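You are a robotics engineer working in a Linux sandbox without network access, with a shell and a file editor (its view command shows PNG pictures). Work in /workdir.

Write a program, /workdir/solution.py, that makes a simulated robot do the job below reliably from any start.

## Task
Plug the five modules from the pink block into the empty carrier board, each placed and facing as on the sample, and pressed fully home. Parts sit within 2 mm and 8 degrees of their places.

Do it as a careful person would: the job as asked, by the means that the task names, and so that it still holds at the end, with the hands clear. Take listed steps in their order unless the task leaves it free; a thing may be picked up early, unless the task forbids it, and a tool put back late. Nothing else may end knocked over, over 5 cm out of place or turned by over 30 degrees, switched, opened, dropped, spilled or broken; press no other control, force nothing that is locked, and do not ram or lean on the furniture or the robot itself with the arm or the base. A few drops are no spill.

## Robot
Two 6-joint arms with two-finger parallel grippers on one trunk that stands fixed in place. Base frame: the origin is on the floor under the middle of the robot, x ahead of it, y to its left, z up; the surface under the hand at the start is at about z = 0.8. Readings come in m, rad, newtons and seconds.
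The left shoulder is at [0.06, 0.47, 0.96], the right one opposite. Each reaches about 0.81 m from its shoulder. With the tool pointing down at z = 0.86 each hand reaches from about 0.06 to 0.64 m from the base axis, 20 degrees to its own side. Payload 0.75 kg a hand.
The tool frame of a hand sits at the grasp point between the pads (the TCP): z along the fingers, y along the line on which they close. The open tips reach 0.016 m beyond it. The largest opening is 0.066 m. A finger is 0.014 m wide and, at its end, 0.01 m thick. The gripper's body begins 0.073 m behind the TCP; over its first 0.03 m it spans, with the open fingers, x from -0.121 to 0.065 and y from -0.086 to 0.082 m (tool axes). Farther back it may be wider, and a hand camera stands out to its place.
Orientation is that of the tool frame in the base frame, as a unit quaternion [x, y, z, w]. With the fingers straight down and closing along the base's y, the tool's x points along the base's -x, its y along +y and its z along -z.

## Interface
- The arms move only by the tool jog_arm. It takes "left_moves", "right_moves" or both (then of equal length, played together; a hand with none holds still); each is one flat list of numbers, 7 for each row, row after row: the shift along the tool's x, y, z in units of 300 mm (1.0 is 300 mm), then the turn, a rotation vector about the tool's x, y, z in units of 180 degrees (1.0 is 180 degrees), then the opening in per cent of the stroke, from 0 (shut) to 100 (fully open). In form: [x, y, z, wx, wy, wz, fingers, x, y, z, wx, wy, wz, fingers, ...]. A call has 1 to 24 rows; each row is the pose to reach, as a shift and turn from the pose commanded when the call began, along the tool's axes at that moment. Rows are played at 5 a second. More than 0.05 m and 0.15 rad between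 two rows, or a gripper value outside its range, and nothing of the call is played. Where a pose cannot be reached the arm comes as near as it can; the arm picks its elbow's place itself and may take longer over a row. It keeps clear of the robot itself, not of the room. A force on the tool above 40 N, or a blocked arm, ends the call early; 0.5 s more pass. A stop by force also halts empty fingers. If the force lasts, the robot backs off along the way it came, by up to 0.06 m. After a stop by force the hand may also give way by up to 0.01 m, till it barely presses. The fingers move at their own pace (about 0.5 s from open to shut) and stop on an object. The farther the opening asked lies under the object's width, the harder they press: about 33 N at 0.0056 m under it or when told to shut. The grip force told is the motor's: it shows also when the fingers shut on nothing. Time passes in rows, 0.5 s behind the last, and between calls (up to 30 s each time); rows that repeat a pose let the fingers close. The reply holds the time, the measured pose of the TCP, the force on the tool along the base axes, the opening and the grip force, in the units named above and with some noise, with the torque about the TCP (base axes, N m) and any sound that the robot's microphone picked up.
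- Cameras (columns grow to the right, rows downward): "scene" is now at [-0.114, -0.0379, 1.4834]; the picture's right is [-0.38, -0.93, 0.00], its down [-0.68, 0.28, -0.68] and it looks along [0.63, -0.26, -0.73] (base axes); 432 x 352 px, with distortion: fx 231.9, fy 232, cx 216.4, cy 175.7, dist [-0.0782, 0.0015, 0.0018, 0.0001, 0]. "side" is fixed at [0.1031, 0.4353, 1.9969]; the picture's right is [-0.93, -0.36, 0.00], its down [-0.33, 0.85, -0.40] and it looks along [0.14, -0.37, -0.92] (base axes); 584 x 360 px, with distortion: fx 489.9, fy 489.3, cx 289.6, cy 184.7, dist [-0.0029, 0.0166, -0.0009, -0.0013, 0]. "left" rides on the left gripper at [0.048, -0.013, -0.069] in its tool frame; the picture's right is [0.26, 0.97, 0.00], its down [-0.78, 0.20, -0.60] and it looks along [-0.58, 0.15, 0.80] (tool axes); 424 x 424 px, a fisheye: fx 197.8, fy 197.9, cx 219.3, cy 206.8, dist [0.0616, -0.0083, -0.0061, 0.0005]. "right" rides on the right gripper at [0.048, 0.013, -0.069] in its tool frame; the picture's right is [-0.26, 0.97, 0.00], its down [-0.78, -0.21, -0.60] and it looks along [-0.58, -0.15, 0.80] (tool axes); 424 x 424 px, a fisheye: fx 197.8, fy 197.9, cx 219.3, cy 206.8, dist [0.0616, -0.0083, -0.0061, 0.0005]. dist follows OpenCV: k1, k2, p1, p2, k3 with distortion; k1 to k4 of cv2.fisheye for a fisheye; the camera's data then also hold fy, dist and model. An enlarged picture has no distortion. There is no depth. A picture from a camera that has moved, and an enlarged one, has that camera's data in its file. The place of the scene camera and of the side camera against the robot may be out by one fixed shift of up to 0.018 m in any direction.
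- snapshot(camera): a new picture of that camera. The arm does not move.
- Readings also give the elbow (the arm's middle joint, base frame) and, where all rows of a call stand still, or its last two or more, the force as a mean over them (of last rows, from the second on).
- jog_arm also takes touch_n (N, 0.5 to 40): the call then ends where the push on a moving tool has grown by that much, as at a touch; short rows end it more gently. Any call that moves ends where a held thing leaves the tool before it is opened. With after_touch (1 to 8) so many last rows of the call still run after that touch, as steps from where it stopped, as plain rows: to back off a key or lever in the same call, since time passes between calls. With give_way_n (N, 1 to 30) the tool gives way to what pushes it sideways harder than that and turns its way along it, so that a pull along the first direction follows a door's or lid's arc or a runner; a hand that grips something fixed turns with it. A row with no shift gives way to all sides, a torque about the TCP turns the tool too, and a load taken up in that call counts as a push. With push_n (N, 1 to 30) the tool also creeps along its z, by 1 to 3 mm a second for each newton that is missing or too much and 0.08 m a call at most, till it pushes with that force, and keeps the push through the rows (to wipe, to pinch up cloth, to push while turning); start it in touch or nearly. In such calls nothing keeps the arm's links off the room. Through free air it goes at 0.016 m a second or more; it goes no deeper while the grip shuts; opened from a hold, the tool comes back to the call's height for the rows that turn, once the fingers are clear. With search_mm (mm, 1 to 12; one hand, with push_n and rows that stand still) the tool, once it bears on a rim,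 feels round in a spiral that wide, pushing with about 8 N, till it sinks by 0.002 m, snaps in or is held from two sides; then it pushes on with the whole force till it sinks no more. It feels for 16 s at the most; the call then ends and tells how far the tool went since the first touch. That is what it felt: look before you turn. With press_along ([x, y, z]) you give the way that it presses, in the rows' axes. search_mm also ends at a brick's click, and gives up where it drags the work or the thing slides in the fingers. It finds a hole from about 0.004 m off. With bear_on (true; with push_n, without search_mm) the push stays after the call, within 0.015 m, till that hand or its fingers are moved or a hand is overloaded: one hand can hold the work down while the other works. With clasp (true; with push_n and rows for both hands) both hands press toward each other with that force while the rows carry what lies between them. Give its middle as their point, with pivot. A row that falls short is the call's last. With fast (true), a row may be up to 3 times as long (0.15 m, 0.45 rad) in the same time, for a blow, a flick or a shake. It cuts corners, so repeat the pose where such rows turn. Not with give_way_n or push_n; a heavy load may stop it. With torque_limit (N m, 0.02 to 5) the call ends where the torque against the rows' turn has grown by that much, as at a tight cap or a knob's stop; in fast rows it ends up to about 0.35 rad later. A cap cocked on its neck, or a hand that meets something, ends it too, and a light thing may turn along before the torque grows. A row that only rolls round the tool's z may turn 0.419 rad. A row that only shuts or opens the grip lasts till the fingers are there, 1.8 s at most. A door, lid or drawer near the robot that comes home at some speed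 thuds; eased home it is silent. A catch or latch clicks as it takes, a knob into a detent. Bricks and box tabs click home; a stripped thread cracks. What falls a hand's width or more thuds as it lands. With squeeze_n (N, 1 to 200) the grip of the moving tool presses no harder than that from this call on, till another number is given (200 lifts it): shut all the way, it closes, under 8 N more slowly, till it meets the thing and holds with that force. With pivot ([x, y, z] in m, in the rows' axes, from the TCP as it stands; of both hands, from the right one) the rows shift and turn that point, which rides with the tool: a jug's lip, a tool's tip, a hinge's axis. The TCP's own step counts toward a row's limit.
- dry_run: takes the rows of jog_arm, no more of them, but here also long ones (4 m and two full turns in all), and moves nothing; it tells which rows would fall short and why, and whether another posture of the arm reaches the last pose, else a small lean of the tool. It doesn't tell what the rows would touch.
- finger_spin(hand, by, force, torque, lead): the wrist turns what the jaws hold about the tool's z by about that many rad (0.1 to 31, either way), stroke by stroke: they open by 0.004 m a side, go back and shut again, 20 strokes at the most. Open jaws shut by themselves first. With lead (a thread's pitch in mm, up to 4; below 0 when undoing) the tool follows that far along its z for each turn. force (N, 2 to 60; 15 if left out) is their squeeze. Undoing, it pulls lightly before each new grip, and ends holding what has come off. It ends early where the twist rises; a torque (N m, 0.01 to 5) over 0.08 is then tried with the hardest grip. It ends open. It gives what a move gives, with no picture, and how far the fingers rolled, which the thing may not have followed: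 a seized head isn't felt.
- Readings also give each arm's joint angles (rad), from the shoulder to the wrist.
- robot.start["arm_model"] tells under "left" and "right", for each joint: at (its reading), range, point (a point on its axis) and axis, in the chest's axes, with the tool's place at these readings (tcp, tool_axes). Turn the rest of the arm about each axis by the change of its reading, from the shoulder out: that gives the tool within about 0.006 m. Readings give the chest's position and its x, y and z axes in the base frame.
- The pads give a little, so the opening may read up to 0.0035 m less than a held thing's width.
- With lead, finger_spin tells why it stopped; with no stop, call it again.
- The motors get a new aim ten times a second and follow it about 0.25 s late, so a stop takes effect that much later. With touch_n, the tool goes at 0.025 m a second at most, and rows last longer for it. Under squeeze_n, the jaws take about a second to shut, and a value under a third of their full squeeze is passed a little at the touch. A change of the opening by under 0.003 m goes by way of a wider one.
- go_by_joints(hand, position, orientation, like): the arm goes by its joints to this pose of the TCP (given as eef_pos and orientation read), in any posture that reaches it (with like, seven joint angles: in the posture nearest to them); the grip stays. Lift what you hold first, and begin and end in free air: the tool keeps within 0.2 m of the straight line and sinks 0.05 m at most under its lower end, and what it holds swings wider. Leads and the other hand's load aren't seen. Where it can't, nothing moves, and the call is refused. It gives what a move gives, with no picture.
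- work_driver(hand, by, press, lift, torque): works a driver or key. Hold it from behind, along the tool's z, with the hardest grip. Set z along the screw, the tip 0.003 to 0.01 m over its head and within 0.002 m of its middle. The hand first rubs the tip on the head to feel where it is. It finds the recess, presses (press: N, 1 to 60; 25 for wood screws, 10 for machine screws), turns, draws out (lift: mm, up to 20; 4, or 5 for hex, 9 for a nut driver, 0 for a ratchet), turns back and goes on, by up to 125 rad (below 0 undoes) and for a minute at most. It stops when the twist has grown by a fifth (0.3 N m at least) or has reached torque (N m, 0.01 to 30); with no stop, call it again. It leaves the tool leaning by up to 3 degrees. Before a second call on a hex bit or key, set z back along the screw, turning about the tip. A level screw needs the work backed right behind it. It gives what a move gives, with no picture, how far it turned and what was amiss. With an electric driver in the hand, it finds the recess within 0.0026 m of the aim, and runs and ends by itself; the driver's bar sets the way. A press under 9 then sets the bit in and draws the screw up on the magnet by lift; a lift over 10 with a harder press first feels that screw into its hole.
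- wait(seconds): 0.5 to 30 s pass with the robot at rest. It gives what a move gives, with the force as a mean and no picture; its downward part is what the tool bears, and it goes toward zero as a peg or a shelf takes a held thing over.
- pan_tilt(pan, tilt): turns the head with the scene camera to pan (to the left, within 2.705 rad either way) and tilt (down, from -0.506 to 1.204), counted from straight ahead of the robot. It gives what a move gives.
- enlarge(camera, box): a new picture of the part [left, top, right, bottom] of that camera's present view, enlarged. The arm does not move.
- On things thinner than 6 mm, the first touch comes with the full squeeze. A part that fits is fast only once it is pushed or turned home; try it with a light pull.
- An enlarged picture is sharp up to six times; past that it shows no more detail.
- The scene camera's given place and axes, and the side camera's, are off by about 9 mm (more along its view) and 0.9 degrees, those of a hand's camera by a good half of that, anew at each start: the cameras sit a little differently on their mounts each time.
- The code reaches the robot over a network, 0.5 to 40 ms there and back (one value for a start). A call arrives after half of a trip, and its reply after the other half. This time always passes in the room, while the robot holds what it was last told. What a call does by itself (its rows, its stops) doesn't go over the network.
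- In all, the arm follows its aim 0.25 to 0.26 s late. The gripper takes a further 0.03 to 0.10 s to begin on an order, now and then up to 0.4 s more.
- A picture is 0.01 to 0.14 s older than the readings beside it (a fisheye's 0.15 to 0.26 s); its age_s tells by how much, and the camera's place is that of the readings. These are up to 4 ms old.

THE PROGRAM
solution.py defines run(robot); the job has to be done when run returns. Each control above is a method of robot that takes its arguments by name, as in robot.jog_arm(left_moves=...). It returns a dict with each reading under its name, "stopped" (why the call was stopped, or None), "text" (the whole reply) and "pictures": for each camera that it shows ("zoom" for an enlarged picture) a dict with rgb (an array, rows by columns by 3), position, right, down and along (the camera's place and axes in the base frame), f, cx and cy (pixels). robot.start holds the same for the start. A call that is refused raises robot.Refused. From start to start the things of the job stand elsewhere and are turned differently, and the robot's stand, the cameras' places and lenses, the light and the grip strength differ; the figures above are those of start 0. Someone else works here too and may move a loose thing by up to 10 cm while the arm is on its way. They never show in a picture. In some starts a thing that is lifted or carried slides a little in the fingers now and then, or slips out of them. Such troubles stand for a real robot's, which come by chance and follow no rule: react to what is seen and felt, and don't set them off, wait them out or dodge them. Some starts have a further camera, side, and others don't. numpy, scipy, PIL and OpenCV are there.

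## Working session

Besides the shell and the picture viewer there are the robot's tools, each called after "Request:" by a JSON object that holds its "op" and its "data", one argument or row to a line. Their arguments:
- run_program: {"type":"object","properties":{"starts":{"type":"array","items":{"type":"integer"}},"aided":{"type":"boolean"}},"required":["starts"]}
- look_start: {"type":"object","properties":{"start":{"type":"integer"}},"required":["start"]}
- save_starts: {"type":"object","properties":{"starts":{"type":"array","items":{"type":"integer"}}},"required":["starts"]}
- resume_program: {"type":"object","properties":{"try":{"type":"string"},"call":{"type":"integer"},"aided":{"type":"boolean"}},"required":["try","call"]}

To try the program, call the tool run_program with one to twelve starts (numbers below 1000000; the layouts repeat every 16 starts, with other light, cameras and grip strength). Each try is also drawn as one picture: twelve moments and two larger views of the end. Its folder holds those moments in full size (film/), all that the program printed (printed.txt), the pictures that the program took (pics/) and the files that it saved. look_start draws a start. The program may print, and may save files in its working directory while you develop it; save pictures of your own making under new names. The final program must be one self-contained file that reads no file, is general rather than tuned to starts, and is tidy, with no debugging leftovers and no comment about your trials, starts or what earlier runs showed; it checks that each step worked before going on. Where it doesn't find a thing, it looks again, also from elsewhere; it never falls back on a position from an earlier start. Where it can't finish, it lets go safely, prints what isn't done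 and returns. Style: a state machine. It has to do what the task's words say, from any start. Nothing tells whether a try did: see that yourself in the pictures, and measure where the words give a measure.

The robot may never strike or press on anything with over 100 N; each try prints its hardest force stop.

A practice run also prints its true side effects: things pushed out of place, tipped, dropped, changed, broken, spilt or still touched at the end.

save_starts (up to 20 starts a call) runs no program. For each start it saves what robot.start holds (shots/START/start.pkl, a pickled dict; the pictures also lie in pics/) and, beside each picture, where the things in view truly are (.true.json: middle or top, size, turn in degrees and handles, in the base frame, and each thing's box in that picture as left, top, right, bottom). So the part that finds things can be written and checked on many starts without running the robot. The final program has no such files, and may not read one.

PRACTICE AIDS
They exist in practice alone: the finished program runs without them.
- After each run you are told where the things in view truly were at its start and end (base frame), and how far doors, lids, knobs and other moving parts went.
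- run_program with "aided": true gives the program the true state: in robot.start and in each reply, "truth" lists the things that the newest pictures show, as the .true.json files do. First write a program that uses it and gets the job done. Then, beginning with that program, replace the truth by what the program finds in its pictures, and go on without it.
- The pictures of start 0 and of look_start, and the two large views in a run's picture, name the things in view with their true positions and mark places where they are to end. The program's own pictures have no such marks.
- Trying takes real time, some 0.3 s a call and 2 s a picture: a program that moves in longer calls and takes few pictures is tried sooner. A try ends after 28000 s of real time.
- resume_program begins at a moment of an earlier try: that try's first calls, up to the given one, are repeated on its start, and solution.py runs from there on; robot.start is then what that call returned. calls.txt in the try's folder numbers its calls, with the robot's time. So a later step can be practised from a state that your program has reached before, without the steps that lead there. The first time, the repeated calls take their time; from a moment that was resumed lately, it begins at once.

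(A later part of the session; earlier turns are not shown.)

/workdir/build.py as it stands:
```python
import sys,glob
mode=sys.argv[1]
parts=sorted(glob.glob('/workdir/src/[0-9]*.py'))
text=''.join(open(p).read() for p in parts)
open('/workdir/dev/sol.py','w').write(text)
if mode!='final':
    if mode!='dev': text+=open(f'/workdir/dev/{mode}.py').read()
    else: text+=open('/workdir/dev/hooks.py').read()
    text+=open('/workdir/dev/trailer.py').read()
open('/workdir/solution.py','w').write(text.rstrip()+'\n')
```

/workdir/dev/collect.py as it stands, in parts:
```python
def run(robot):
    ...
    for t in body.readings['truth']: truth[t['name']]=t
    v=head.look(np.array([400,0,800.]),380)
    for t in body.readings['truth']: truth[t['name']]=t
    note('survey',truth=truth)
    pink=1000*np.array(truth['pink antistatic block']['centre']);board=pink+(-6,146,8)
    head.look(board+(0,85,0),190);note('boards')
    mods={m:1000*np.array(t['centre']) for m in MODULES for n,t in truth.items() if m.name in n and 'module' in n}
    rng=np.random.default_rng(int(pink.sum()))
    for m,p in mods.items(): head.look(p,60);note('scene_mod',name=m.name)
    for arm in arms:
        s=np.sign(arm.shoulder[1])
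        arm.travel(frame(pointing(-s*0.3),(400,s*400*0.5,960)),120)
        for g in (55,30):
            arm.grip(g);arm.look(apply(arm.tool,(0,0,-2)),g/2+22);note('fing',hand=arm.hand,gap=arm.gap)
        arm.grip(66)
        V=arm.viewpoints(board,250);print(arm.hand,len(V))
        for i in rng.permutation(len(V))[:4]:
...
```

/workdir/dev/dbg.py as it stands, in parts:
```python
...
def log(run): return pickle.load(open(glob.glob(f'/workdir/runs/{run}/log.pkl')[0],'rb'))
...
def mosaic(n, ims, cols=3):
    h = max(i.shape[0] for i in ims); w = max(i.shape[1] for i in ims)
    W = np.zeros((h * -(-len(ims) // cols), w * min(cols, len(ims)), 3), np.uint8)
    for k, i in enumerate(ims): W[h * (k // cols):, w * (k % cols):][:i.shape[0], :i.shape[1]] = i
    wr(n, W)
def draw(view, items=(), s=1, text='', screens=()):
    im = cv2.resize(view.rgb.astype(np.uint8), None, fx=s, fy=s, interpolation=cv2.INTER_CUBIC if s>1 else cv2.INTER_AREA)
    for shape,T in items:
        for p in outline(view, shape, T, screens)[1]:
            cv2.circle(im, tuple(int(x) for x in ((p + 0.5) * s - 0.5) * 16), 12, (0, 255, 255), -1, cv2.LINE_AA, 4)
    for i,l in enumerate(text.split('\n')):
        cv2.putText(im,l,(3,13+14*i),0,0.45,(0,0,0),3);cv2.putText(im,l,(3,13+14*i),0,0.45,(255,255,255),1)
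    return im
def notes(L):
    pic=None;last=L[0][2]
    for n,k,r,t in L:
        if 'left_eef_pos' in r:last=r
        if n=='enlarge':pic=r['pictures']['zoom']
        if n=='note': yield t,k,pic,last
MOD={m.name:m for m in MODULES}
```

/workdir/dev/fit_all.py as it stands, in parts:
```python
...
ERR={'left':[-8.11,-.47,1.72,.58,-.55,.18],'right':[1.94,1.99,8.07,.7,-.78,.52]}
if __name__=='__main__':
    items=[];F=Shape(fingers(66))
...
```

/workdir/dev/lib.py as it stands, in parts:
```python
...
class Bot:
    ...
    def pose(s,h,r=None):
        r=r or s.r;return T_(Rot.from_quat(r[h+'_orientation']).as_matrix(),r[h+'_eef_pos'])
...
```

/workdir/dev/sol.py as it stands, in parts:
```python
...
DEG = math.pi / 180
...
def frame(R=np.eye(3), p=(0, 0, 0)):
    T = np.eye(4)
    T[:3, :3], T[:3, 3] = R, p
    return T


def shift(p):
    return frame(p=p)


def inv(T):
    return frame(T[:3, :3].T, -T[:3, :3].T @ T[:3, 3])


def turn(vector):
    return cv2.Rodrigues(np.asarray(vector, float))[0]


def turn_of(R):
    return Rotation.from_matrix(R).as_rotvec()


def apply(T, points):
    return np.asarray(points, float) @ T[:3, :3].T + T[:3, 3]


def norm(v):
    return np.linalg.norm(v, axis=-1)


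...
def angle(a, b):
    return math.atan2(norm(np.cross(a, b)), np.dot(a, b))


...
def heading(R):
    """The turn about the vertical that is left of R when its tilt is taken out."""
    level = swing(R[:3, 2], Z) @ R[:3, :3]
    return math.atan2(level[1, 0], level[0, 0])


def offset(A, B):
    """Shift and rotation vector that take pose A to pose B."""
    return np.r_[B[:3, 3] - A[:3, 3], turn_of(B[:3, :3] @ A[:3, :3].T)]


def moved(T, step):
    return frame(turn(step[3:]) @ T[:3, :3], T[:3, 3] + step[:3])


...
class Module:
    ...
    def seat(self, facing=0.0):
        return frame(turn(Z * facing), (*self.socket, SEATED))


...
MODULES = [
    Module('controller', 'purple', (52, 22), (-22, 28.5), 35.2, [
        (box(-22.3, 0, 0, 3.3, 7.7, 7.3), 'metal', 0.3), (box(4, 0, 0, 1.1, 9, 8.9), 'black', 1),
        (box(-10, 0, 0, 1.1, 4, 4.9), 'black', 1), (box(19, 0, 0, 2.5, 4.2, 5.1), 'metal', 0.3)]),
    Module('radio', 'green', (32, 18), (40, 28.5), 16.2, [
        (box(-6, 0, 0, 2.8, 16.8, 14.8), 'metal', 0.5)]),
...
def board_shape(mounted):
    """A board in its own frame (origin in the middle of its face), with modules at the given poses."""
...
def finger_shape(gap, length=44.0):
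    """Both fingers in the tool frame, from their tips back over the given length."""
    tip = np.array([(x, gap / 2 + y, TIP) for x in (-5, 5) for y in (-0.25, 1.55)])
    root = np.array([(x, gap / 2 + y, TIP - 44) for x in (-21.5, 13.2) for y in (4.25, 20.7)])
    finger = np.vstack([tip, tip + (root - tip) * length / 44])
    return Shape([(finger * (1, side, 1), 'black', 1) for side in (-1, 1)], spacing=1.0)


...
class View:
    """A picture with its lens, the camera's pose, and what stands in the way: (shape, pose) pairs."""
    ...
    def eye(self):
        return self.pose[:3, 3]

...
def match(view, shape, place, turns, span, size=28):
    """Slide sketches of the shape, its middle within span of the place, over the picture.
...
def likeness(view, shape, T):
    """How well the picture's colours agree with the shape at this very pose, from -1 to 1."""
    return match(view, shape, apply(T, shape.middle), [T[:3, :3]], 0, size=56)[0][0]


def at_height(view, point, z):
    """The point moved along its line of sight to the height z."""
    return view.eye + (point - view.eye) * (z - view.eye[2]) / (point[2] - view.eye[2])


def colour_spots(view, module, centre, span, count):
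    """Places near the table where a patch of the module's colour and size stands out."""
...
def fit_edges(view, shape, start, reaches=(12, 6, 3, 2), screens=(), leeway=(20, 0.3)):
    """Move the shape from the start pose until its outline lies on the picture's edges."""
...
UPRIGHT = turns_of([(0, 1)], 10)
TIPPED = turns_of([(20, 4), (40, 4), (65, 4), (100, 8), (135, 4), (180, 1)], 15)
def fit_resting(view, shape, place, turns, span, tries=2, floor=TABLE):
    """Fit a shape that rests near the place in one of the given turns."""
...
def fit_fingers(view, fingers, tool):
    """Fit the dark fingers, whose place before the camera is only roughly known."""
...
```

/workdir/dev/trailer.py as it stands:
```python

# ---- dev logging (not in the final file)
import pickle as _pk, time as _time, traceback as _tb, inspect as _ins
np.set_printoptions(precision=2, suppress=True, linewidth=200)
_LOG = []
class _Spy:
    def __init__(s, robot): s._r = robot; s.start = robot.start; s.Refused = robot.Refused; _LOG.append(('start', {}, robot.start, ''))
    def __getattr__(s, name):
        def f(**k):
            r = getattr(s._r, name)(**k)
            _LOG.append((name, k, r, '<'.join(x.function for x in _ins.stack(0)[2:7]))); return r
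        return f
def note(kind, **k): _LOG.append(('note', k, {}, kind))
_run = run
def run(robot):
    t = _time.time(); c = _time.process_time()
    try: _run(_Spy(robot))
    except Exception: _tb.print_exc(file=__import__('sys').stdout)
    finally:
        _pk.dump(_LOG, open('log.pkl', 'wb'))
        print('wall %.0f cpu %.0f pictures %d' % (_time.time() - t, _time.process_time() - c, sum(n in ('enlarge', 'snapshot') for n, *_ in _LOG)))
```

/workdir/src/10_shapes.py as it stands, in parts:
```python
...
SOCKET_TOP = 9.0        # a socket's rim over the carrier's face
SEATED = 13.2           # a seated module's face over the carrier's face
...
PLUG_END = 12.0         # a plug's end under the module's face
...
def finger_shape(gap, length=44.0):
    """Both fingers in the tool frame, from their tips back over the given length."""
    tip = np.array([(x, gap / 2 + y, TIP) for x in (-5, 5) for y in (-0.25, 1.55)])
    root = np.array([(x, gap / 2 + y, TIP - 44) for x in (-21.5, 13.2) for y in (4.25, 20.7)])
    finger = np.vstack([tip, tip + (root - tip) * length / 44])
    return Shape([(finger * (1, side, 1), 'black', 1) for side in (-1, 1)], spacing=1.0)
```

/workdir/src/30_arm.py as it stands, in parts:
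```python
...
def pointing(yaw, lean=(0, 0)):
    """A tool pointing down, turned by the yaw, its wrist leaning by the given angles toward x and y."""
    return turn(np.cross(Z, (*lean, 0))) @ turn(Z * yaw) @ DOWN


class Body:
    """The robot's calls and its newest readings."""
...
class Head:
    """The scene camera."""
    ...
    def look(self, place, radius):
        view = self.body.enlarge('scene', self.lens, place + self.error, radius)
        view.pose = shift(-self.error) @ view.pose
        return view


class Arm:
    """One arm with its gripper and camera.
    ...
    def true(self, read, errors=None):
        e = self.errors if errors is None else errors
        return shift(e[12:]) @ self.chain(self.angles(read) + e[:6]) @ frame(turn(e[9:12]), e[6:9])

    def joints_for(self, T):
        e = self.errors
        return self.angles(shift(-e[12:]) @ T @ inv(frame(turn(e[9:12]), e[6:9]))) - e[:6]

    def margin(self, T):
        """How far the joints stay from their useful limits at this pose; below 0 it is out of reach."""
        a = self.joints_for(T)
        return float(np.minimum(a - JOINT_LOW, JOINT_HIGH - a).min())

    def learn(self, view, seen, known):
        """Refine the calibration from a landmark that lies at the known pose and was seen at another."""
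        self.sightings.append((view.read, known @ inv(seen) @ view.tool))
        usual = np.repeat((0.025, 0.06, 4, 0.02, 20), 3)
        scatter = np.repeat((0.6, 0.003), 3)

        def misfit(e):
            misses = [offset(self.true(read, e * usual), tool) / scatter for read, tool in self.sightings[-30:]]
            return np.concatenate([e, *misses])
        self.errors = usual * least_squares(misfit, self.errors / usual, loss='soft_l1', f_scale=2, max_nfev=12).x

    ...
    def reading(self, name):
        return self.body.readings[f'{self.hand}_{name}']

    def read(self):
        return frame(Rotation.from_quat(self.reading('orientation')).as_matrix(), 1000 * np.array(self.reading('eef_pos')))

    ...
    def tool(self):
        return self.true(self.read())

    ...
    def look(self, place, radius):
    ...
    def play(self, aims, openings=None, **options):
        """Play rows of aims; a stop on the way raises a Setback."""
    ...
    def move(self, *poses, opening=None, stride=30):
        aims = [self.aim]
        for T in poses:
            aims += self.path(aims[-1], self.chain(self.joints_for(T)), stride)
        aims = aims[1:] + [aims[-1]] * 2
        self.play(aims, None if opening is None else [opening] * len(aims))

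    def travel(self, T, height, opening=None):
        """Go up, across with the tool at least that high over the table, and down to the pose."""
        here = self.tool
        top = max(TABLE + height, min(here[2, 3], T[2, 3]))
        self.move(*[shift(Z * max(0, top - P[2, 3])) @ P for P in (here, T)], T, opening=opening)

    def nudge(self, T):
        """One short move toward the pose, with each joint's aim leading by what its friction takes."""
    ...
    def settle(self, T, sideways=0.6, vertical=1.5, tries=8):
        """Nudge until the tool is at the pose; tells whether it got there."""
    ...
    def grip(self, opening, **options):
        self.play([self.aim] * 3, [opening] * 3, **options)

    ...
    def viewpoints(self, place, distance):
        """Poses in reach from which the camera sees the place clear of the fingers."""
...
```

View /workdir/v/t.png

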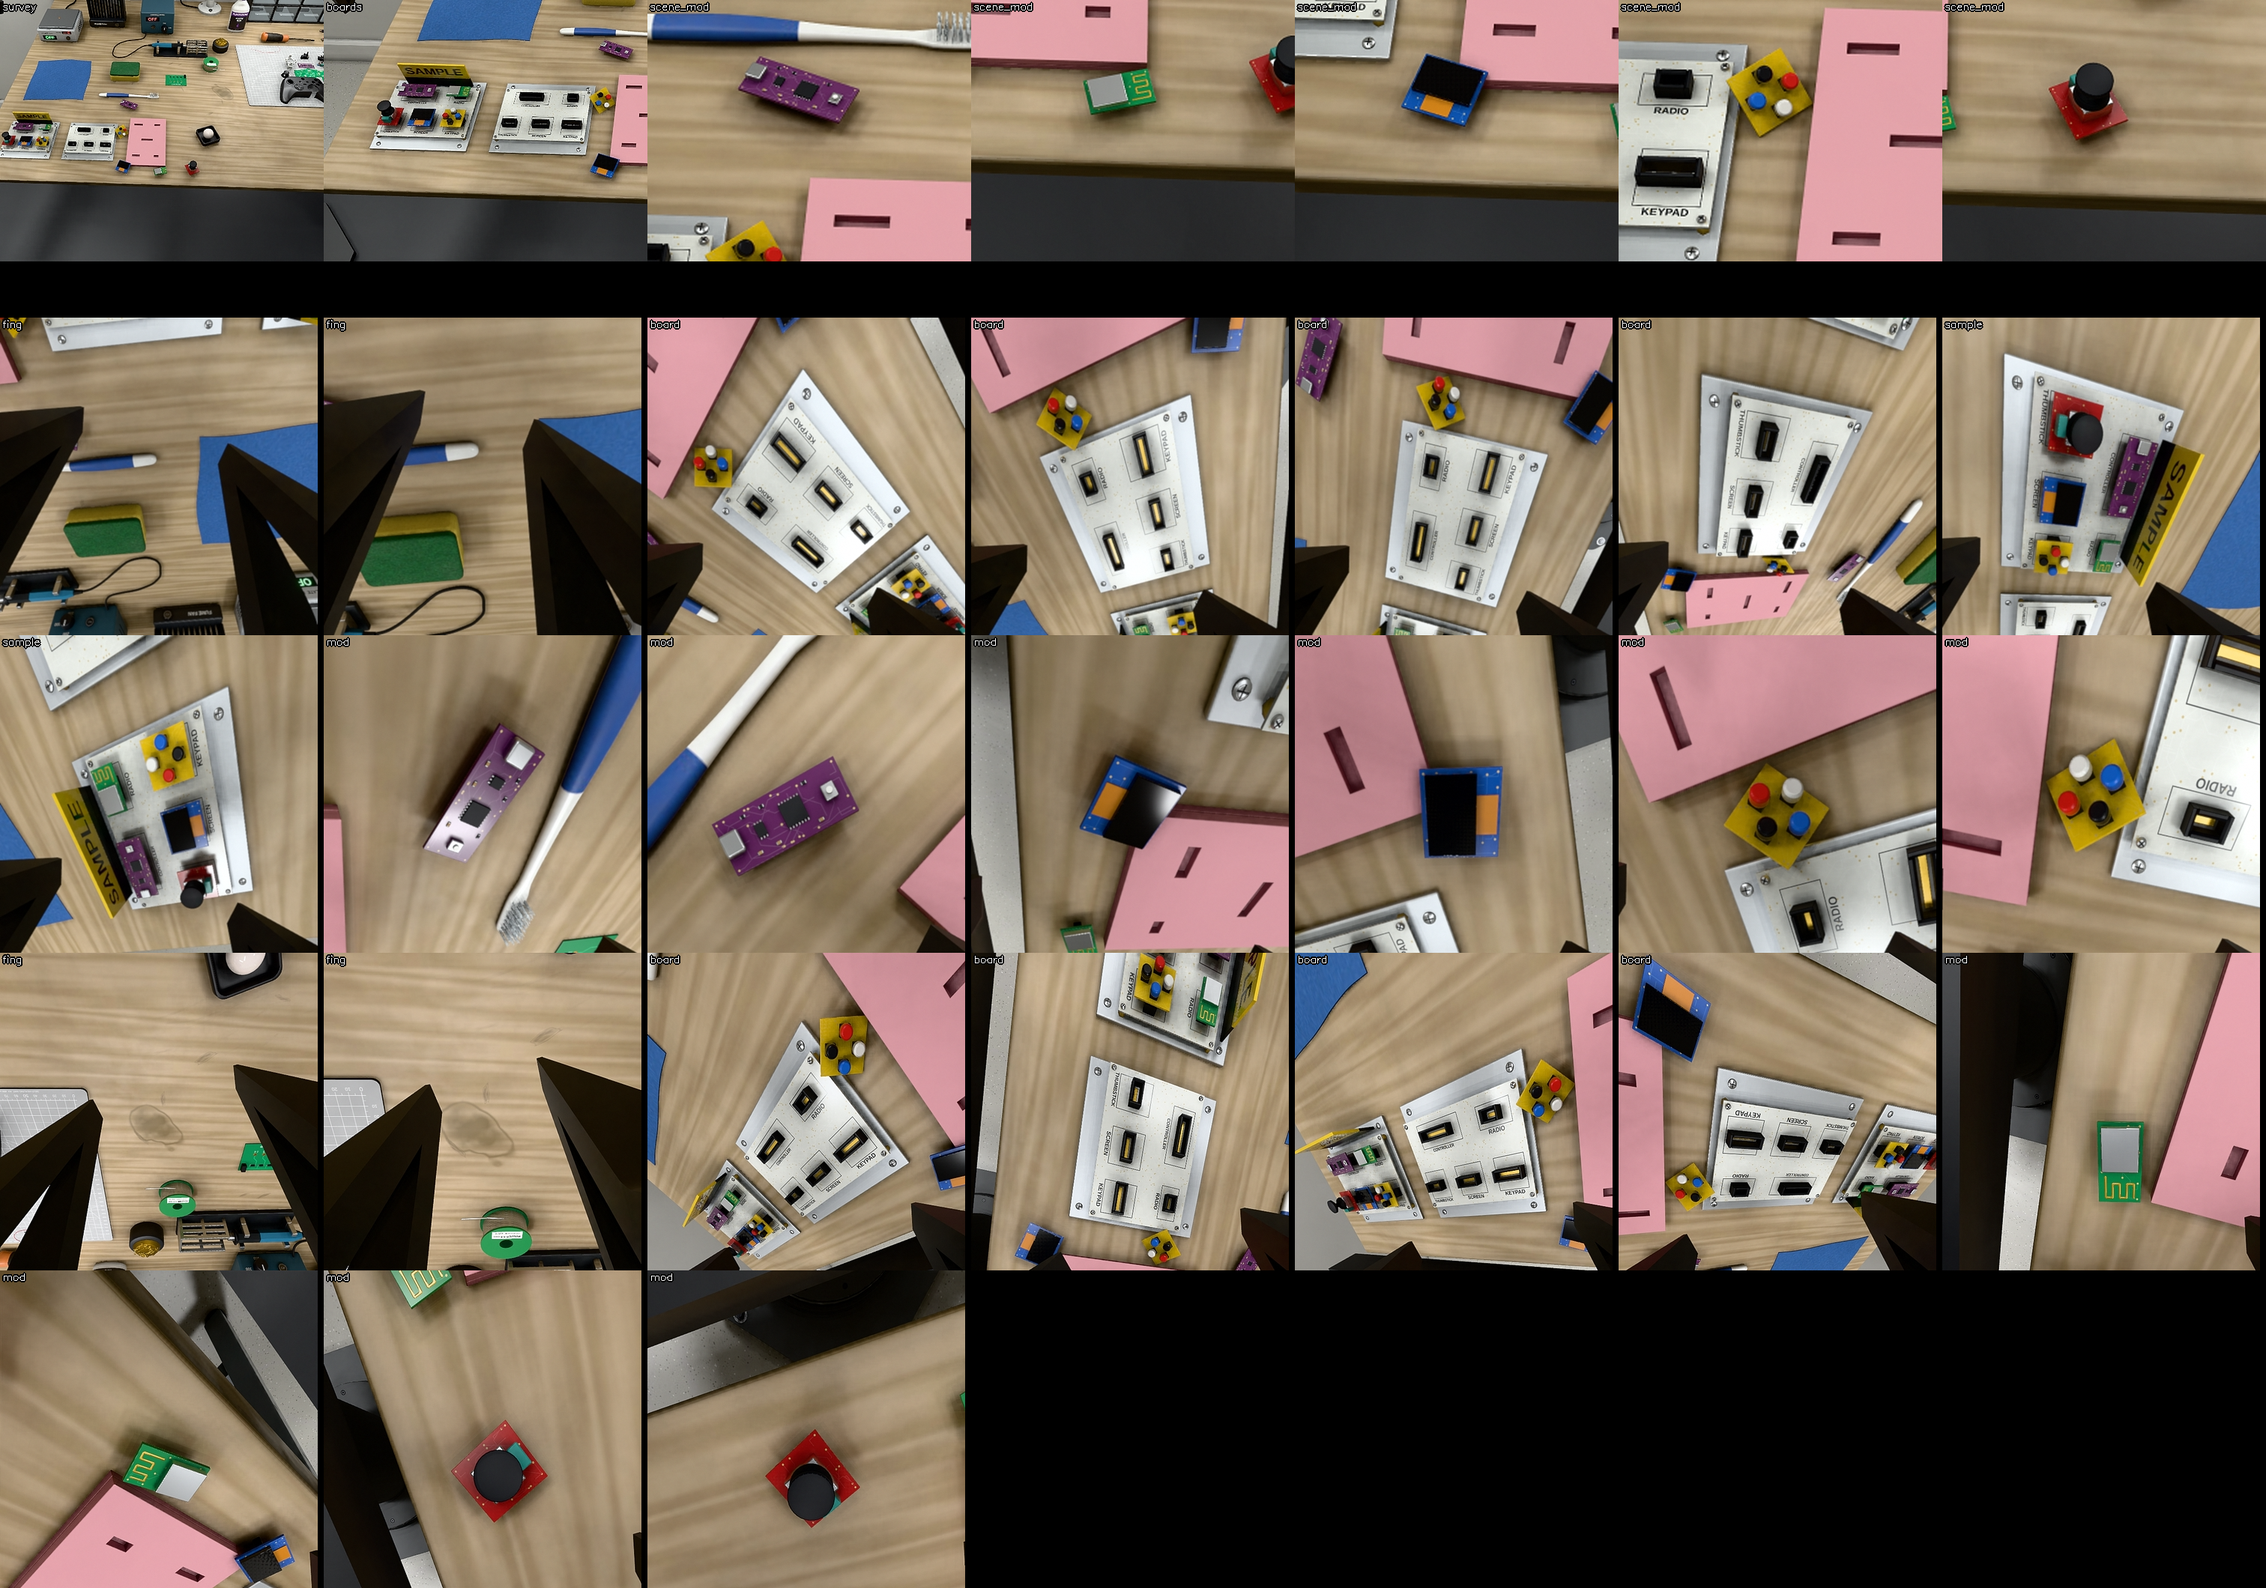

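```bash
cd /workdir/dev; cat > tv.py <<'E'
from dbg import *
import sys
class R:pass
BOARD=board_shape({});SAMPLE=board_shape({m:m.seat() for m in MODULES})
def go(run):
    L=log(run);R.start=L[0][2];body=Body(R);arms={h:Arm(body,h) for h in('left','right')};ims=[];fing={}
    for t,k,p,r in notes(L):
        v=View(p);body.readings=r;t0=time.time()
        if 'hand' in k:
            a=arms[k['hand']];v.read=v.pose@inv(a.given_mount);v.tool=a.true(v.read);v.pose=v.tool@a.mount;v.screens=[(finger_shape(a.gap,75),v.tool)]
        if t=='survey':
            truth=k['truth'];survey=v;TM={m.name:tt for m in MODULES for n,tt in truth.items() if m.name in n and 'module' in n}
            for m in MODULES:
                S=colour_spots(v,m,(420,0),380,6);c=1000*np.array(TM[m.name]['centre'])
                print(m.name,[(int(norm((s-c)[:2])),round(max(x[0] for x in match(v,m.shape,s,UPRIGHT[::2],12)),2)) for s in S])
            f=match(v,BOARD,np.array([400,50,806.]),UPRIGHT,260);f.sort(key=lambda x:-x[0]);print([(round(s,2),T[:3,3].round(0),round(heading(T)/DEG)) for s,T in f[:4]]);b0=f[0][1];b0=shift(at_height(v,b0[:3,3],812)-b0[:3,3])@b0
            f=match(v,SAMPLE,np.array([400,150,820.]),UPRIGHT,260);f.sort(key=lambda x:-x[0]);print([(round(s,2),T[:3,3].round(0),round(heading(T)/DEG)) for s,T in f[:4]]);s0=f[0][1];s0=shift(at_height(v,s0[:3,3],812)-s0[:3,3])@s0
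            ims.append(draw(v,[(BOARD,b0),(SAMPLE,s0)]))
        if t=='boards':
            f=fit_resting(v,BOARD,b0[:3,3],UPRIGHT,30,floor=800.6);g=fit_resting(v,SAMPLE,s0[:3,3]+(0,0,10),UPRIGHT,30,floor=800.6)
            for x in(f,g):print('  ',x.edges,x.colours,x.doubt,x.pose[:3,3],turn_of(x.pose[:3,:3]@turn(Z*np.pi/2))/DEG)
            W=frame(turn(Z*heading(f.pose)),at_height(v,f.pose[:3,3],812));S=frame(turn(Z*heading(g.pose)),at_height(v,g.pose[:3,3],812));ims.append(draw(v,[(BOARD,f.pose),(SAMPLE,g.pose)]))
        if t=='fing':
            v.screens=[];F=finger_shape(k['gap']);f=fit_fingers(v,F,v.tool);print('fing',f.edges,f.doubt,offset(np.eye(4),inv(a.given_mount)@inv(f.pose)@v.pose)/np.repeat((1,DEG),3));ims.append(draw(v,[(F,f.pose)]))
            a.mount=inv(f.pose)@v.pose
        if t=='board':
            f=fit_resting(v,BOARD,W[:3,3],[turn(Z*d*DEG)@W[:3,:3] for d in(-6,0,6)],45,floor=800.6);print('board %.2f %.2f %.2f'%(f.edges,f.colours,f.doubt),offset(W,f.pose)/np.repeat((1,DEG),3));ims.append(draw(v,[(BOARD,f.pose)]))
            if f.edges>0.6:a.learn(v,f.pose,W)
        if t=='sample':
            f=fit_resting(v,SAMPLE,S[:3,3]+(0,0,10),[S[:3,:3]],25,floor=800.6);print('sample %.2f %.2f %.2f'%(f.edges,f.colours,f.doubt),offset(S,f.pose)/np.repeat((1,DEG),3));ims.append(draw(v,[(SAMPLE,f.pose)]))
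            print('   ',[[round(likeness(v,m.shape,f.pose@m.seat(x)),2) for x in(0,np.pi)] for m in MODULES])
        if t in('mod','scene_mod'):
            m=MOD[k['name']];c=1000*np.array(TM[m.name]['centre'])
            f=fit_resting(v,m.shape,c,UPRIGHT,25);g=fit_resting(v,m.shape,c,TIPPED,25,tries=3)
            b=max(f,g,key=lambda x:x.score)
            print(t,m.name,' | '.join('%.2f %.2f %.2f'%(x.edges,x.colours,x.doubt)+' tilt %.1f yaw %.1f'%(angle(x.pose[:3,2],Z)/DEG,(heading(x.pose)/DEG-TM[m.name]['yaw']+180)%360-180) for x in(f,g)),b.pose[:3,3]-(c[0],c[1],800),'%.1fs'%(time.time()-t0));ims.append(draw(v,[(m.shape,b.pose)]))
    for h,a in arms.items():print(h,a.errors/np.repeat((DEG,DEG,1,DEG,1),3))
    return ims
if __name__=='__main__':
  for run in sys.argv[1:]: print(run);ims=go(run)
  mosaic('t',ims,7)
E
python3 tv.py 007_start0 007_start1
```

```text
007_start0
controller [(487, 0.33)]
radio [(441, 0.55), (303, 0.56), (308, 0.54), (359, 0.51), (360, 0.4), (640, 0.47)]
screen [(226, 0.24), (475, 0.17), (372, 0.23), (268, 0.18), (467, 0.26), (255, 0.68)]
keypad [(413, 0.28), (317, 0.29), (259, 0.26), (115, 0.33), (100, 0.34), (36, 0.58)]
thumbstick [(31, 0.64), (463, 0.7), (135, 0.06), (134, 0.17), (65, 0.1), (176, 0.07)]
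[(0.86, array([368.,  84., 785.]), -90), (0.64, array([368.,  84., 785.]), -100), (0.55, array([368.,  84., 785.]), -80), (0.46, array([374.,  92., 789.]), 90)]
[(0.52, array([364., 257., 802.]), -90), (0.46, array([358., 255., 797.]), -100), (0.45, array([358., 255., 797.]), -80), (0.32, array([360., 248., 797.]), -110)]
   0.7555977229601517 0.8961266875267029 1.8566592696625692 [361.22  82.3  797.51] [ 0.27  1.52 -0.02]
   0.685450691933674 0.6660828590393066 1.9202425443968116 [362.07 253.23 797.61] [0.64 1.34 0.06]
scene_mod controller 0.10 0.29 11.19 tilt 8.0 yaw 157.1 | 0.37 0.43 18.19 tilt 58.2 yaw -177.4 [-32.7   -6.94   9.8 ] 1.2s
scene_mod radio 0.99 0.73 4.02 tilt 4.1 yaw 0.4 | 0.99 0.73 4.00 tilt 4.1 yaw 0.4 [-13.53  -8.5   -1.06] 1.1s
scene_mod screen 0.92 0.90 3.08 tilt 3.0 yaw -0.0 | 0.93 0.90 3.11 tilt 2.8 yaw -0.0 [-10.65  -8.2   -6.02] 1.1s
scene_mod keypad 0.85 0.87 3.61 tilt 1.9 yaw 0.0 | 0.84 0.87 3.61 tilt 1.9 yaw 0.1 [-10.55  -8.15  -8.87] 1.5s
scene_mod thumbstick 0.84 0.65 3.07 tilt 1.2 yaw -0.1 | 0.45 0.63 5.19 tilt 9.2 yaw 6.6 [-12.34  -8.99  -6.  ] 1.3s
fing 0.8604651162790697 0.18551972300730774 [-8.97 -0.61  2.01  0.49 -0.03  0.11]
fing 0.9238578680203046 0.22797370143577264 [-9.01 -0.38  2.53  0.71  0.02  0.07]
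board 0.92 0.83 0.24 [15.35 -8.25  0.44 -5.15  1.77 -0.56]
board 0.92 0.84 0.25 [-1.42  0.23 -0.25  0.05 -0.15 -0.02]
board 0.98 0.92 0.26 [-0.27  0.04  0.02  0.15 -0.26 -0.07]
board 0.98 0.91 0.23 [-0.03 -0.06 -0.03 -0.07  0.01  0.01]
sample 0.85 0.68 0.18 [-1.81  2.61 -0.2   0.02  0.06 -0.1 ]
    [[0.32, 0.18], [0.58, 0.0], [0.82, 0.38], [0.88, 0.23], [0.58, 0.48]]
sample 0.88 0.69 0.20 [-1.88  2.88 -0.75  0.32  0.04 -0.14]
    [[0.56, 0.37], [0.47, 0.05], [0.66, 0.22], [0.68, -0.06], [0.76, 0.54]]
fing 0.8676470588235294 0.15770774332708395 [ 2.33  1.82  8.05  0.58 -0.99  0.51]
fing 0.9722222222222222 0.18559600850118688 [ 2.53  2.07  7.93  0.75 -1.14  0.6 ]
board 0.94 0.92 0.34 [30.81  2.76 -6.85 -3.13 -0.99  1.13]
board 0.93 0.87 0.31 [-0.95  0.61 -0.24 -0.94 -0.48 -0.33]
board 0.92 0.85 0.31 [-0.27  0.01 -0.15 -0.15  0.1   0.03]
board 0.91 0.90 0.40 [ 0.01  0.01 -0.2   0.03 -0.08 -0.01]
mod controller 0.98 0.76 0.68 tilt 2.1 yaw 1.4 | 0.98 0.76 0.68 tilt 2.1 yaw 1.4 [-17.77  -6.21   9.23] 1.2s
mod controller 0.94 0.64 0.68 tilt 1.8 yaw 0.7 | 0.96 0.65 0.74 tilt 2.7 yaw 0.5 [-17.18 -10.01  10.48] 1.3s
mod radio 0.67 0.61 0.74 tilt 9.5 yaw 0.5 | 0.83 0.62 0.78 tilt 11.5 yaw -1.6 [-23.14 -10.78  12.07] 1.3s
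mod radio 0.94 0.71 0.71 tilt 4.7 yaw 0.2 | 0.94 0.71 0.70 tilt 5.0 yaw 0.2 [-17.65 -12.24  12.24] 1.3s
mod screen 1.00 0.94 0.47 tilt 0.7 yaw -0.6 | 1.00 0.93 0.47 tilt 0.6 yaw -0.6 [-19.92 -12.    13.3 ] 1.3s
mod screen 0.89 0.80 0.55 tilt 0.8 yaw 0.4 | 0.94 0.79 0.57 tilt 2.9 yaw -0.4 [-24.6   -7.32  10.01] 1.3s
mod keypad 0.94 0.91 0.38 tilt 0.2 yaw 0.1 | 0.94 0.91 0.38 tilt 0.2 yaw 0.1 [-22.81  -4.75  12.29] 1.8s
mod keypad 0.99 0.89 0.38 tilt 0.5 yaw 0.3 | 0.99 0.89 0.38 tilt 0.5 yaw 0.3 [-23.5   -5.01  12.15] 1.7s
mod thumbstick 0.91 0.81 0.50 tilt 1.2 yaw -0.1 | 0.93 0.80 0.53 tilt 0.3 yaw 0.1 [-16.78 -11.6   13.98] 1.3s
mod thumbstick 0.94 0.92 0.39 tilt 1.6 yaw -0.0 | 0.94 0.92 0.39 tilt 1.6 yaw -0.0 [-16.43 -11.41  11.63] 1.2s
left [ -1.02   0.34   0.12   3.58   2.22  -1.32   4.04  -0.01   0.17   0.01  -0.96  -0.14 -16.52 -12.46   2.44]
right [  0.4   -0.41   0.05   2.94  -1.39   0.39   3.57  -0.1   -0.4   -0.14  -0.88   0.04 -18.13 -18.9   -1.92]
007_start1
controller [(30, 0.65)]
radio [(498, 0.52), (366, 0.48), (365, 0.52), (442, 0.5), (440, 0.39), (375, 0.4)]
screen [(283, 0.24), (301, 0.72), (552, 0.13), (323, 0.2), (13, 0.76), (463, 0.24)]
keypad [(550, 0.27), (243, 0.34), (248, 0.34), (255, 0.23), (228, 0.67), (33, 0.6)]
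thumbstick [(12, 0.75), (191, 0.19), (99, 0.09), (236, 0.21), (446, 0.25), (168, 0.11)]
[(0.79, array([362., 207., 790.]), -90), (0.64, array([362., 207., 790.]), -100), (0.45, array([368., 215., 794.]), 90), (0.44, array([361., 214., 790.]), -80)]
[(0.54, array([346., 376., 816.]), -90), (0.49, array([346., 376., 816.]), -100), (0.41, array([344., 383., 816.]), -80), (0.35, array([341., 375., 811.]), -110)]
   0.8280230326295586 0.8326352834701538 1.7540758536523882 [337.26 197.35 825.94] [ 0.4   0.04 -0.16]
   0.7658179012345679 0.6577959656715393 2.1910547605923623 [340.28 369.86 823.55] [0.76 0.05 0.07]
scene_mod controller 0.90 0.64 4.99 tilt 2.9 yaw 0.9 | 0.91 0.64 4.99 tilt 3.0 yaw 0.9 [26.93  9.21  9.35] 1.1s
scene_mod radio 0.93 0.73 3.38 tilt 4.4 yaw -0.3 | 0.93 0.73 3.35 tilt 4.4 yaw -0.5 [13.34  7.29 21.67] 0.9s
scene_mod screen 0.89 0.91 2.73 tilt 1.3 yaw 0.3 | 0.90 0.91 2.74 tilt 1.3 yaw 0.3 [13.   7.4 23.6] 1.2s
scene_mod keypad 0.94 0.88 2.20 tilt 38.3 yaw -0.6 | 0.93 0.88 2.21 tilt 38.4 yaw -0.6 [13.04  6.63 21.9 ] 1.4s
scene_mod thumbstick 0.87 0.73 2.64 tilt 0.3 yaw -0.0 | 0.61 0.62 3.73 tilt 176.6 yaw 95.5 [12.09  7.06 23.16] 1.0s
fing 0.8571428571428571 0.14598452617089144 [ 1.8   5.36  5.9   0.6   0.31 -0.01]
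fing 0.9035532994923858 0.18840458498428203 [ 1.54  5.53  5.82  0.7   0.47 -0.09]
board 0.91 0.76 0.30 [-32.43 -14.55  -0.71  -2.01   3.57   2.92]
board 0.88 0.72 0.27 [-0.43  0.5   0.25 -0.56 -0.08  0.07]
board 0.95 0.78 0.26 [-0.94  0.3  -1.09  0.44 -0.46  0.06]
board 0.88 0.84 0.33 [ 0.1  -0.84  0.14 -0.35  0.18 -0.16]
sample 0.84 0.71 0.19 [-1.41 -4.3   0.26 -0.02  0.46 -0.26]
    [[0.4, 0.24], [0.51, 0.19], [0.87, 0.4], [0.82, 0.17], [0.85, 0.76]]
sample 0.77 0.64 0.21 [-1.07 -4.19  0.34 -0.06  0.25 -0.28]
    [[0.29, 0.16], [0.59, 0.0], [0.79, 0.37], [0.87, 0.24], [0.49, 0.4]]
mod controller 0.79 0.26 0.58 tilt 0.2 yaw -0.4 | 0.19 0.37 4.06 tilt 109.5 yaw 78.0 [21.55 11.39 11.21] 1.1s
mod controller 0.99 0.84 0.47 tilt 2.5 yaw -1.1 | 0.99 0.84 0.47 tilt 2.5 yaw -1.1 [21.96 11.62 11.34] 1.2s
mod screen 0.91 0.80 0.57 tilt 1.4 yaw -0.4 | 0.91 0.80 0.57 tilt 1.4 yaw -0.4 [20.98 10.88 11.59] 1.1s
mod screen 0.97 0.90 0.42 tilt 0.7 yaw 0.2 | 0.97 0.90 0.42 tilt 0.8 yaw 0.2 [21.24 11.72 12.18] 1.0s
mod keypad 0.37 0.72 0.81 tilt 2.5 yaw -2.3 | 0.95 0.89 0.39 tilt 38.4 yaw -0.5 [20.84 10.68 10.32] 1.6s
mod keypad 0.91 0.89 0.41 tilt 35.8 yaw -0.5 | 0.96 0.89 0.40 tilt 38.6 yaw -0.4 [20.5  11.17 10.23] 1.8s
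fing 0.8604651162790697 0.17008554787634197 [ 1.13 -1.92  4.35  1.15 -0.88  0.21]
fing 0.9942857142857143 0.23153092473492937 [ 1.52 -1.74  5.    1.35 -1.16  0.34]
board 0.92 0.71 0.29 [-18.71  -9.3   -5.82  -1.3   -2.52  -0.25]
board 0.95 0.80 0.31 [ 1.52 -4.83 -2.67  0.35  0.44  0.35]
board 0.92 0.72 0.28 [-0.19 -0.23 -0.11  0.   -0.02 -0.01]
board 0.94 0.80 0.40 [ 0.65 -0.11 -0.6   0.16 -0.15  0.03]
mod radio 0.99 0.83 0.81 tilt 1.4 yaw -0.2 | 0.98 0.83 0.81 tilt 1.8 yaw -0.2 [23.35 10.81 12.47] 1.2s
mod radio 0.88 0.66 1.17 tilt 1.7 yaw 1.0 | 0.80 0.66 1.18 tilt 1.9 yaw 1.1 [25.7  15.31  7.65] 1.1s
mod thumbstick 0.96 0.89 0.38 tilt 0.2 yaw -0.3 | 0.95 0.89 0.38 tilt 0.2 yaw -0.2 [24.61 11.11 13.24] 1.3s
mod thumbstick 0.89 0.89 0.42 tilt 0.5 yaw -0.2 | 0.89 0.89 0.42 tilt 0.5 yaw -0.2 [24.39 10.81 12.26] 1.4s
left [-1.12  0.54 -0.41  3.28 -0.39  0.92  3.71  0.3   0.91  0.25 -0.95  0.1  19.29 10.55  2.27]
right [-0.25 -0.19 -0.59  2.19  0.51 -0.35  4.35  0.97 -0.34 -0.23 -0.94 -0.04 25.36  6.73  0.26]
```

```bash
cd /workdir; python3 - <<'E'
s=open('src/10_shapes.py').read()
s=s.replace("for x in (-5, 5) for y in (-0.25, 1.55)","for x in (-1.3, 8.7) for y in (-0.25, 1.55)").replace("for x in (-21.5, 13.2) for y","for x in (-17.1, 17.6) for y")
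open('src/10_shapes.py','w').write(s)
s=open('src/30_arm.py').read()
s=s.replace("np.repeat((0.025, 0.06, 4, 0.02, 20), 3)","np.repeat((0.02, 0.06, 1, 0.006, 20), 3)")
open('src/30_arm.py','w').write(s)
E
cat > dev/exp1.py <<'E'

BOARD=board_shape({})
def calibrate(arm,W):
    s=np.sign(arm.shoulder[1])
    arm.travel(frame(pointing(-s*0.3),(400,s*200,960)),120)
    mounts=[]
    for g in (55,30):
        arm.grip(g);v=arm.look(apply(arm.tool,(0,0,-2)),g/2+22);v.screens=[];f=fit_fingers(v,finger_shape(arm.gap),v.tool);mounts.append(inv(f.pose)@v.pose)
    arm.mount=moved(mounts[0],offset(*mounts)/2);print('mount',offset(np.eye(4),inv(arm.given_mount)@arm.mount)/np.repeat((1,DEG),3))
    V=arm.viewpoints(W[:3,3],230);A=np.array([arm.joints_for(T) for T in V])*(3,3,3,2,2,1);used=[]
    for i in range(3):
        j=np.argmax(np.min([norm(A-A[u]) for u in used],0)) if used else np.argmin(norm(A-A.mean(0)));used.append(j)
        arm.travel(V[j],110,opening=66);v=arm.look(W[:3,3],110)
        f=fit_resting(v,BOARD,W[:3,3],[turn(Z*d*DEG)@W[:3,:3] for d in(-6,0,6)],45,floor=800.6);print('board %.2f %.2f %.2f'%(f.edges,f.colours,f.doubt),offset(W,f.pose)/np.repeat((1,DEG),3))
        arm.learn(v,f.pose,W)
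def D(x): return x/np.repeat((1,DEG),3)
def run(robot):
    body=Body(robot);L,R=arms=[Arm(body,h) for h in('left','right')];head=Head(body)
    W=frame(turn(-Z*np.pi/2),(372,80,812))
    R.move(frame(pointing(0.5),(330,-400,1050)))
    calibrate(L,W)
    for yaw,pitch,roll in((90,0,0),(90,35,0),(90,-35,0),(0,0,25)):
        Rt=pointing(-yaw*DEG)@turn(Y*pitch*DEG)@turn(X*roll*DEG)
        T=frame(Rt,apply(W,(-25,4.5,0))-Rt@(3.7,0,16))
        print('margin',L.margin(T))
        if L.margin(T)<0: T=frame(turn(Z*np.pi)@Rt,apply(W,(-25,4.5,0))-turn(Z*np.pi)@Rt@(3.7,0,16));print('margin',L.margin(T))
        L.travel(shift(Z*25)@T,90,opening=0);print(L.settle(shift(Z*10)@T))
        for z in (6,2,-2,-6,-10,-14):
            L.move(shift(Z*z)@T);print('  ',z,D(offset(T,L.tool)),L.reading('force'))
        v=L.look(apply(T,(12,0,16)),45);note('touch')
        f=fit_edges(v,BOARD,W,(20,12,6,3,2));tool=W@inv(f.pose)@v.tool;F=finger_shape(L.gap)
        print('TOUCH',yaw,pitch,roll,'%.2f %.2f'%(f.edges,f.doubt),D(offset(v.tool,tool)),'lowest visual point',apply(tool,F.corners)[:,2].min()-812,'gap',L.gap,'tilt',tool[2,:3])
    m=MODULES[2];c=np.array([292,-11,807.])
    V=L.viewpoints(c,170);L.travel(V[len(V)//2],90,opening=42);v=L.look(c,50);f=fit_resting(v,m.shape,c,UPRIGHT,25);print(f)
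    P=frame(turn(Z*heading(f.pose)),(*f.pose[:2,3],812))
    opts=[]
    for flip in(0,np.pi):
        for pitch in (0,15,25):
            Rg=pointing(flip)@turn(Y*pitch*DEG);G=frame(Rg,-Rg@(3,0,12)+(0,0,-0.8))
            opts.append((min(L.margin(P@G),L.margin(W@m.seat()@G),0.2)-pitch/1000,G));print(flip,pitch,L.margin(P@G),L.margin(W@m.seat()@G))
    G=max(opts,key=lambda o:o[0])[1]
    L.travel(shift(Z*30)@P@G,70);print(L.settle(shift(Z*15)@P@G))
    v=L.look(P[:3,3],30);note('hover');f=fit_edges(v,m.shape,P,(24,12,6,3,2));print(f.edges,f.doubt,D(offset(P,f.pose)));P=f.pose
    for z in(8,3,0,0):
        L.nudge(shift(Z*z)@P@G);print('  ',z,D(offset(P@G,L.tool)))
    L.grip(0);print('gap',L.gap,L.reading('grasp_force'),body.readings['text'][-300:])
    v=L.look(P[:3,3],27);note('gripped');f=fit_edges(v,m.shape,P,(24,12,6,3,2));print(f.edges,f.doubt,D(offset(P,f.pose)));H=inv(v.tool)@f.pose;print('in hand',D(offset(inv(G),H)))
    L.move(shift(Z*90)@P@G);v=L.look(apply(L.tool,H[:3,3]),27);note('lifted');f=fit_edges(v,m.shape,v.tool@H,(24,12,6,3,2));H=inv(v.tool)@f.pose;print('in hand',f.edges,D(offset(inv(G),H)),'gap',L.gap)
    S=W@m.seat()
    L.travel(shift(Z*30)@S@inv(H),90)
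    for it in range(3):
        goal=shift(Z*(SOCKET_TOP+PLUG_END-SEATED+3))@S@inv(H)
        for k in range(5): L.nudge(goal);print('  ',D(offset(goal,L.tool)))
        v=L.look(apply(L.tool,H[:3,3])-Z*10,60);note('over')
        f=fit_edges(v,m.shape,v.tool@H,(12,6,3,2));H=inv(v.tool)@f.pose
        b=fit_edges(v,BOARD,W,(20,12,6,3,2),screens=[(m.shape,f.pose)]);S=b.pose@m.seat()
        print('module %.2f %.2f board %.2f %.2f'%(f.edges,f.doubt,b.edges,b.doubt),D(offset(W,b.pose)),'rel',D(offset(S,f.pose)),'in hand',D(offset(inv(G),H)))
    goal=S@inv(H)
    for z in(9,7.5,6,4,2):
        L.nudge(shift(Z*z)@goal);print('  ',z,D(offset(goal,L.tool)),L.reading('force'),'lead',offset(L.read(),L.aim)[:3])
    for k in range(9):
        L.play([shift(-Z*3)@L.aim]*3);t=body.readings['text'];print('  push',D(offset(goal,L.tool)),L.reading('force'),'lead',offset(L.read(),L.aim)[:3],L.gap,[l for l in t.split('\n') if 'sound' in l or 'hear' in l or 'click' in l])
        if k%2==0:
            v=L.look(apply(L.tool,H[:3,3])-Z*5,60);note('push');f=fit_edges(v,m.shape,v.tool@H,(12,6,3,2));H=inv(v.tool)@f.pose
            b=fit_edges(v,BOARD,b.pose,(20,12,6,3,2),screens=[(m.shape,f.pose)])
            print('module %.2f %.2f board %.2f %.2f'%(f.edges,f.doubt,b.edges,b.doubt),D(offset(W,b.pose)),'rel',D(offset(b.pose@m.seat(),f.pose)),'in hand',D(offset(inv(G),H)))
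    L.play([L.read()]*2);L.grip(38);L.move(shift(Z*45)@goal)
    v=L.look(S[:3,3],60);note('after');f=fit_edges(v,m.shape,S,(20,12,6,3,2));b=fit_edges(v,BOARD,W,(20,12,6,3,2),screens=[(m.shape,f.pose)])
    print('module %.2f %.2f board %.2f %.2f'%(f.edges,f.doubt,b.edges,b.doubt),D(offset(W,b.pose)),'rel',D(offset(b.pose@m.seat(),f.pose)))
E
python3 build.py exp1
```

```text
(no output)
```

Request:
{"op": "run_program", "data": {
  "starts": [0],
  "aided": true
}}

```text
start 0: the program ran to its end; ended at 159 s after 139 calls; force stops 0; side effects: none; picture: runs/008_start0/film.png
truly, at the start (base frame, m): purple controller module middle [0.34, -0.213, 0.808], turned -92.0 degrees; green radio module middle [0.286, -0.076, 0.808], turned 161.0 degrees; red thumbstick module middle [0.41, -0.169, 0.819], turned 124.0 degrees; blue screen module middle [0.292, -0.011, 0.807], turned -132.0 degrees; yellow keypad module middle [0.487, -0.026, 0.81], turned -149.0 degrees; pink antistatic block middle [0.378, -0.066, 0.804], turned -90.0 degrees; flux brush middle [0.55, 0.0, 0.808], turned -90.0 degrees; white trackball middle [0.413, -0.242, 0.818], turned -110.0 degrees; black parts tray middle [0.413, -0.242, 0.808], turned -110.0 degrees; sponge middle [0.65, 0.02, 0.816]; bench cloth middle [0.623, 0.238, 0.801]; small green lead board middle [0.63, -0.15, 0.804], turned -90.0 degrees
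truly, at the end (base frame, m): purple controller module middle [0.34, -0.213, 0.808], turned -92.0 degrees; green radio module middle [0.286, -0.076, 0.808], turned 161.0 degrees; red thumbstick module middle [0.41, -0.169, 0.819], turned 124.0 degrees; blue screen module middle [0.355, 0.089, 0.82], turned -89.0 degrees; yellow keypad module middle [0.487, -0.026, 0.81], turned -149.0 degrees; pink antistatic block middle [0.375, -0.062, 0.804], turned -91.0 degrees; flux brush middle [0.55, 0.0, 0.808], turned -90.0 degrees; white trackball middle [0.413, -0.242, 0.818], turned -110.0 degrees; black parts tray middle [0.413, -0.242, 0.808], turned -110.0 degrees; sponge middle [0.65, 0.02, 0.816]; bench cloth middle [0.623, 0.238, 0.801]; direction pad middle [0.586, -0.537, 0.827], turned to 0.0 degrees (shut 0.0, open 5.0); small green lead board middle [0.63, -0.15, 0.804], turned -90.0 degrees; gamepad front shell middle [0.586, -0.556, 0.814], turned -90.0 degrees; thumbstick cap middle [0.664, -0.52, 0.811], turned -90.0 degrees; left rear paddle middle [0.575, -0.673, 0.83], slid to -0.0 (shut 0.0, open 0.001)
truly, parts that move: direction pad turns from 0 (shut) to 5 (open) degrees: 0 at the start, 0 to 0 on the way, 0 at the end; left rear paddle slides from 0 (shut) to 1 (open) mm: -0 at the start, -0 to -0 on the way, -0 at the end
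0.16  0.79  0.09  0.13  0.03]
   [ 1.75 -1.12  0.33 -0.33 -0.59 -0.16]
module 0.97 0.43 board 0.99 0.11 [ 0.55 -0.92  0.39 -0.07  0.2  -0.07] rel [ 1.82 -1.35 11.07 -0.15 -0.5  -0.02] in hand [ 0.34  0.94  3.05  1.48 -0.23  0.57]
   9 [-2.17  2.4   7.87  0.65  0.48 -0.02] [-9.2, 11.9, 0.2] lead [-0.04  0.93 -5.44]
   7.5 [ 0.08 -0.35  8.65  0.08  0.08 -0.11] [-8.6, 9.3, 3.1] lead [ 1.21 -0.37 -5.07]
   6 [ 1.88 -3.23  8.28 -0.75 -0.56  0.09] [1.5, -3.4, 5.8] lead [-1.17  3.41 -8.24]
   4 [ 0.02 -0.69  5.53 -0.42  0.11  0.24] [1.2, -2.1, 5.5] lead [-2.26  5.31 -9.86]
   2 [-0.04 -0.19  4.5  -0.18  0.03 -0.08] [-3.5, 5.0, 7.2] lead [ -2.32   3.61 -12.33]
  push [ 0.27  0.    2.84 -0.02  0.03 -0.08] [-4.4, 4.3, 10.1] lead [ -2.62   3.41 -13.63] 28.5 []
module 0.98 0.45 board 1.00 0.10 [ 0.1  -1.03  0.17  0.01  0.29 -0.07] rel [ 0.28 -0.53  2.78  0.22 -0.35 -0.08] in hand [ 0.31  0.95  3.22  1.14 -0.01  0.58]
  push [ 0.05 -0.52 -0.06 -0.02  0.04 -0.19] [0.5, -0.1, 10.2] lead [ -2.42   3.91 -13.73] 28.5 ['heard: snap']
  push [ 0.16 -0.43 -1.03  0.06 -0.05 -0.19] [0.9, -0.7, 15.7] lead [ -2.52   3.81 -15.73] 28.5 []
module 0.97 0.46 board 0.99 0.10 [ 0.27 -0.78  0.04  0.02  0.28 -0.08] rel [ 0.42 -1.1  -1.16 -0.3  -0.58 -0.05] in hand [ 0.24  1.01  3.33  0.99 -0.51  0.46]
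  push [ 0.25 -0.54 -1.25 -0.03 -0.13 -0.2 ] [-0.4, 0.6, 20.5] lead [ -2.62   3.91 -18.53] 28.5 []
  push [ 0.25 -0.64 -1.35 -0.03 -0.13 -0.2 ] [0.0, 2.0, 23.1] lead [ -2.62   4.01 -21.43] 28.5 []
module 0.95 0.44 board 1.00 0.10 [ 0.29 -0.84 -0.11  0.03  0.31 -0.09] rel [ 0.41 -1.14 -1.26 -0.29 -0.57 -0.14] in hand [ 0.27  0.94  3.24  1.1  -0.4   0.55]
  push [ 0.24 -0.86 -1.66 -0.11 -0.21 -0.2 ] [-2.1, 3.6, 26.4] lead [ -2.62   4.21 -24.13] 28.5 []
  push [ 0.48 -1.28 -2.42 -0.36 -0.27 -0.22] [-4.0, 6.3, 27.7] lead [ -2.92   4.61 -26.43] 28.5 []
module 0.98 0.41 board 0.99 0.10 [ 0.62 -0.93 -0.33  0.03  0.32 -0.08] rel [ 0.25 -0.97 -0.87  0.4  -0.76  0.5 ] in hand [ 0.91  0.66  1.86  1.07  0.54 -0.1 ]
  push [ 0.47 -1.69 -3.23 -0.44 -0.35 -0.23] [-5.8, 7.0, 29.7] lead [ -2.92   5.01 -28.63] 28.5 []
  push [ 0.44 -1.92 -3.56 -0.61 -0.51 -0.25] [-9.2, 11.7, 33.3] lead [ -2.92   5.21 -31.33] 28.5 []
module 0.97 0.42 board 0.98 0.10 [ 0.6  -1.02 -0.28  0.01  0.31 -0.09] rel [ 0.18 -0.94 -0.68  0.62 -0.34  0.48] in hand [ 1.38  0.54  0.8   1.61  0.97 -0.08]
module 1.00 0.38 board 0.99 0.12 [ 0.41 -0.68  0.94 -0.01  0.25 -0.03] rel [ 0.19 -0.74 -0.76 -0.05  0.49  0.43]
wall 176 cpu 9 pictures 22
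```

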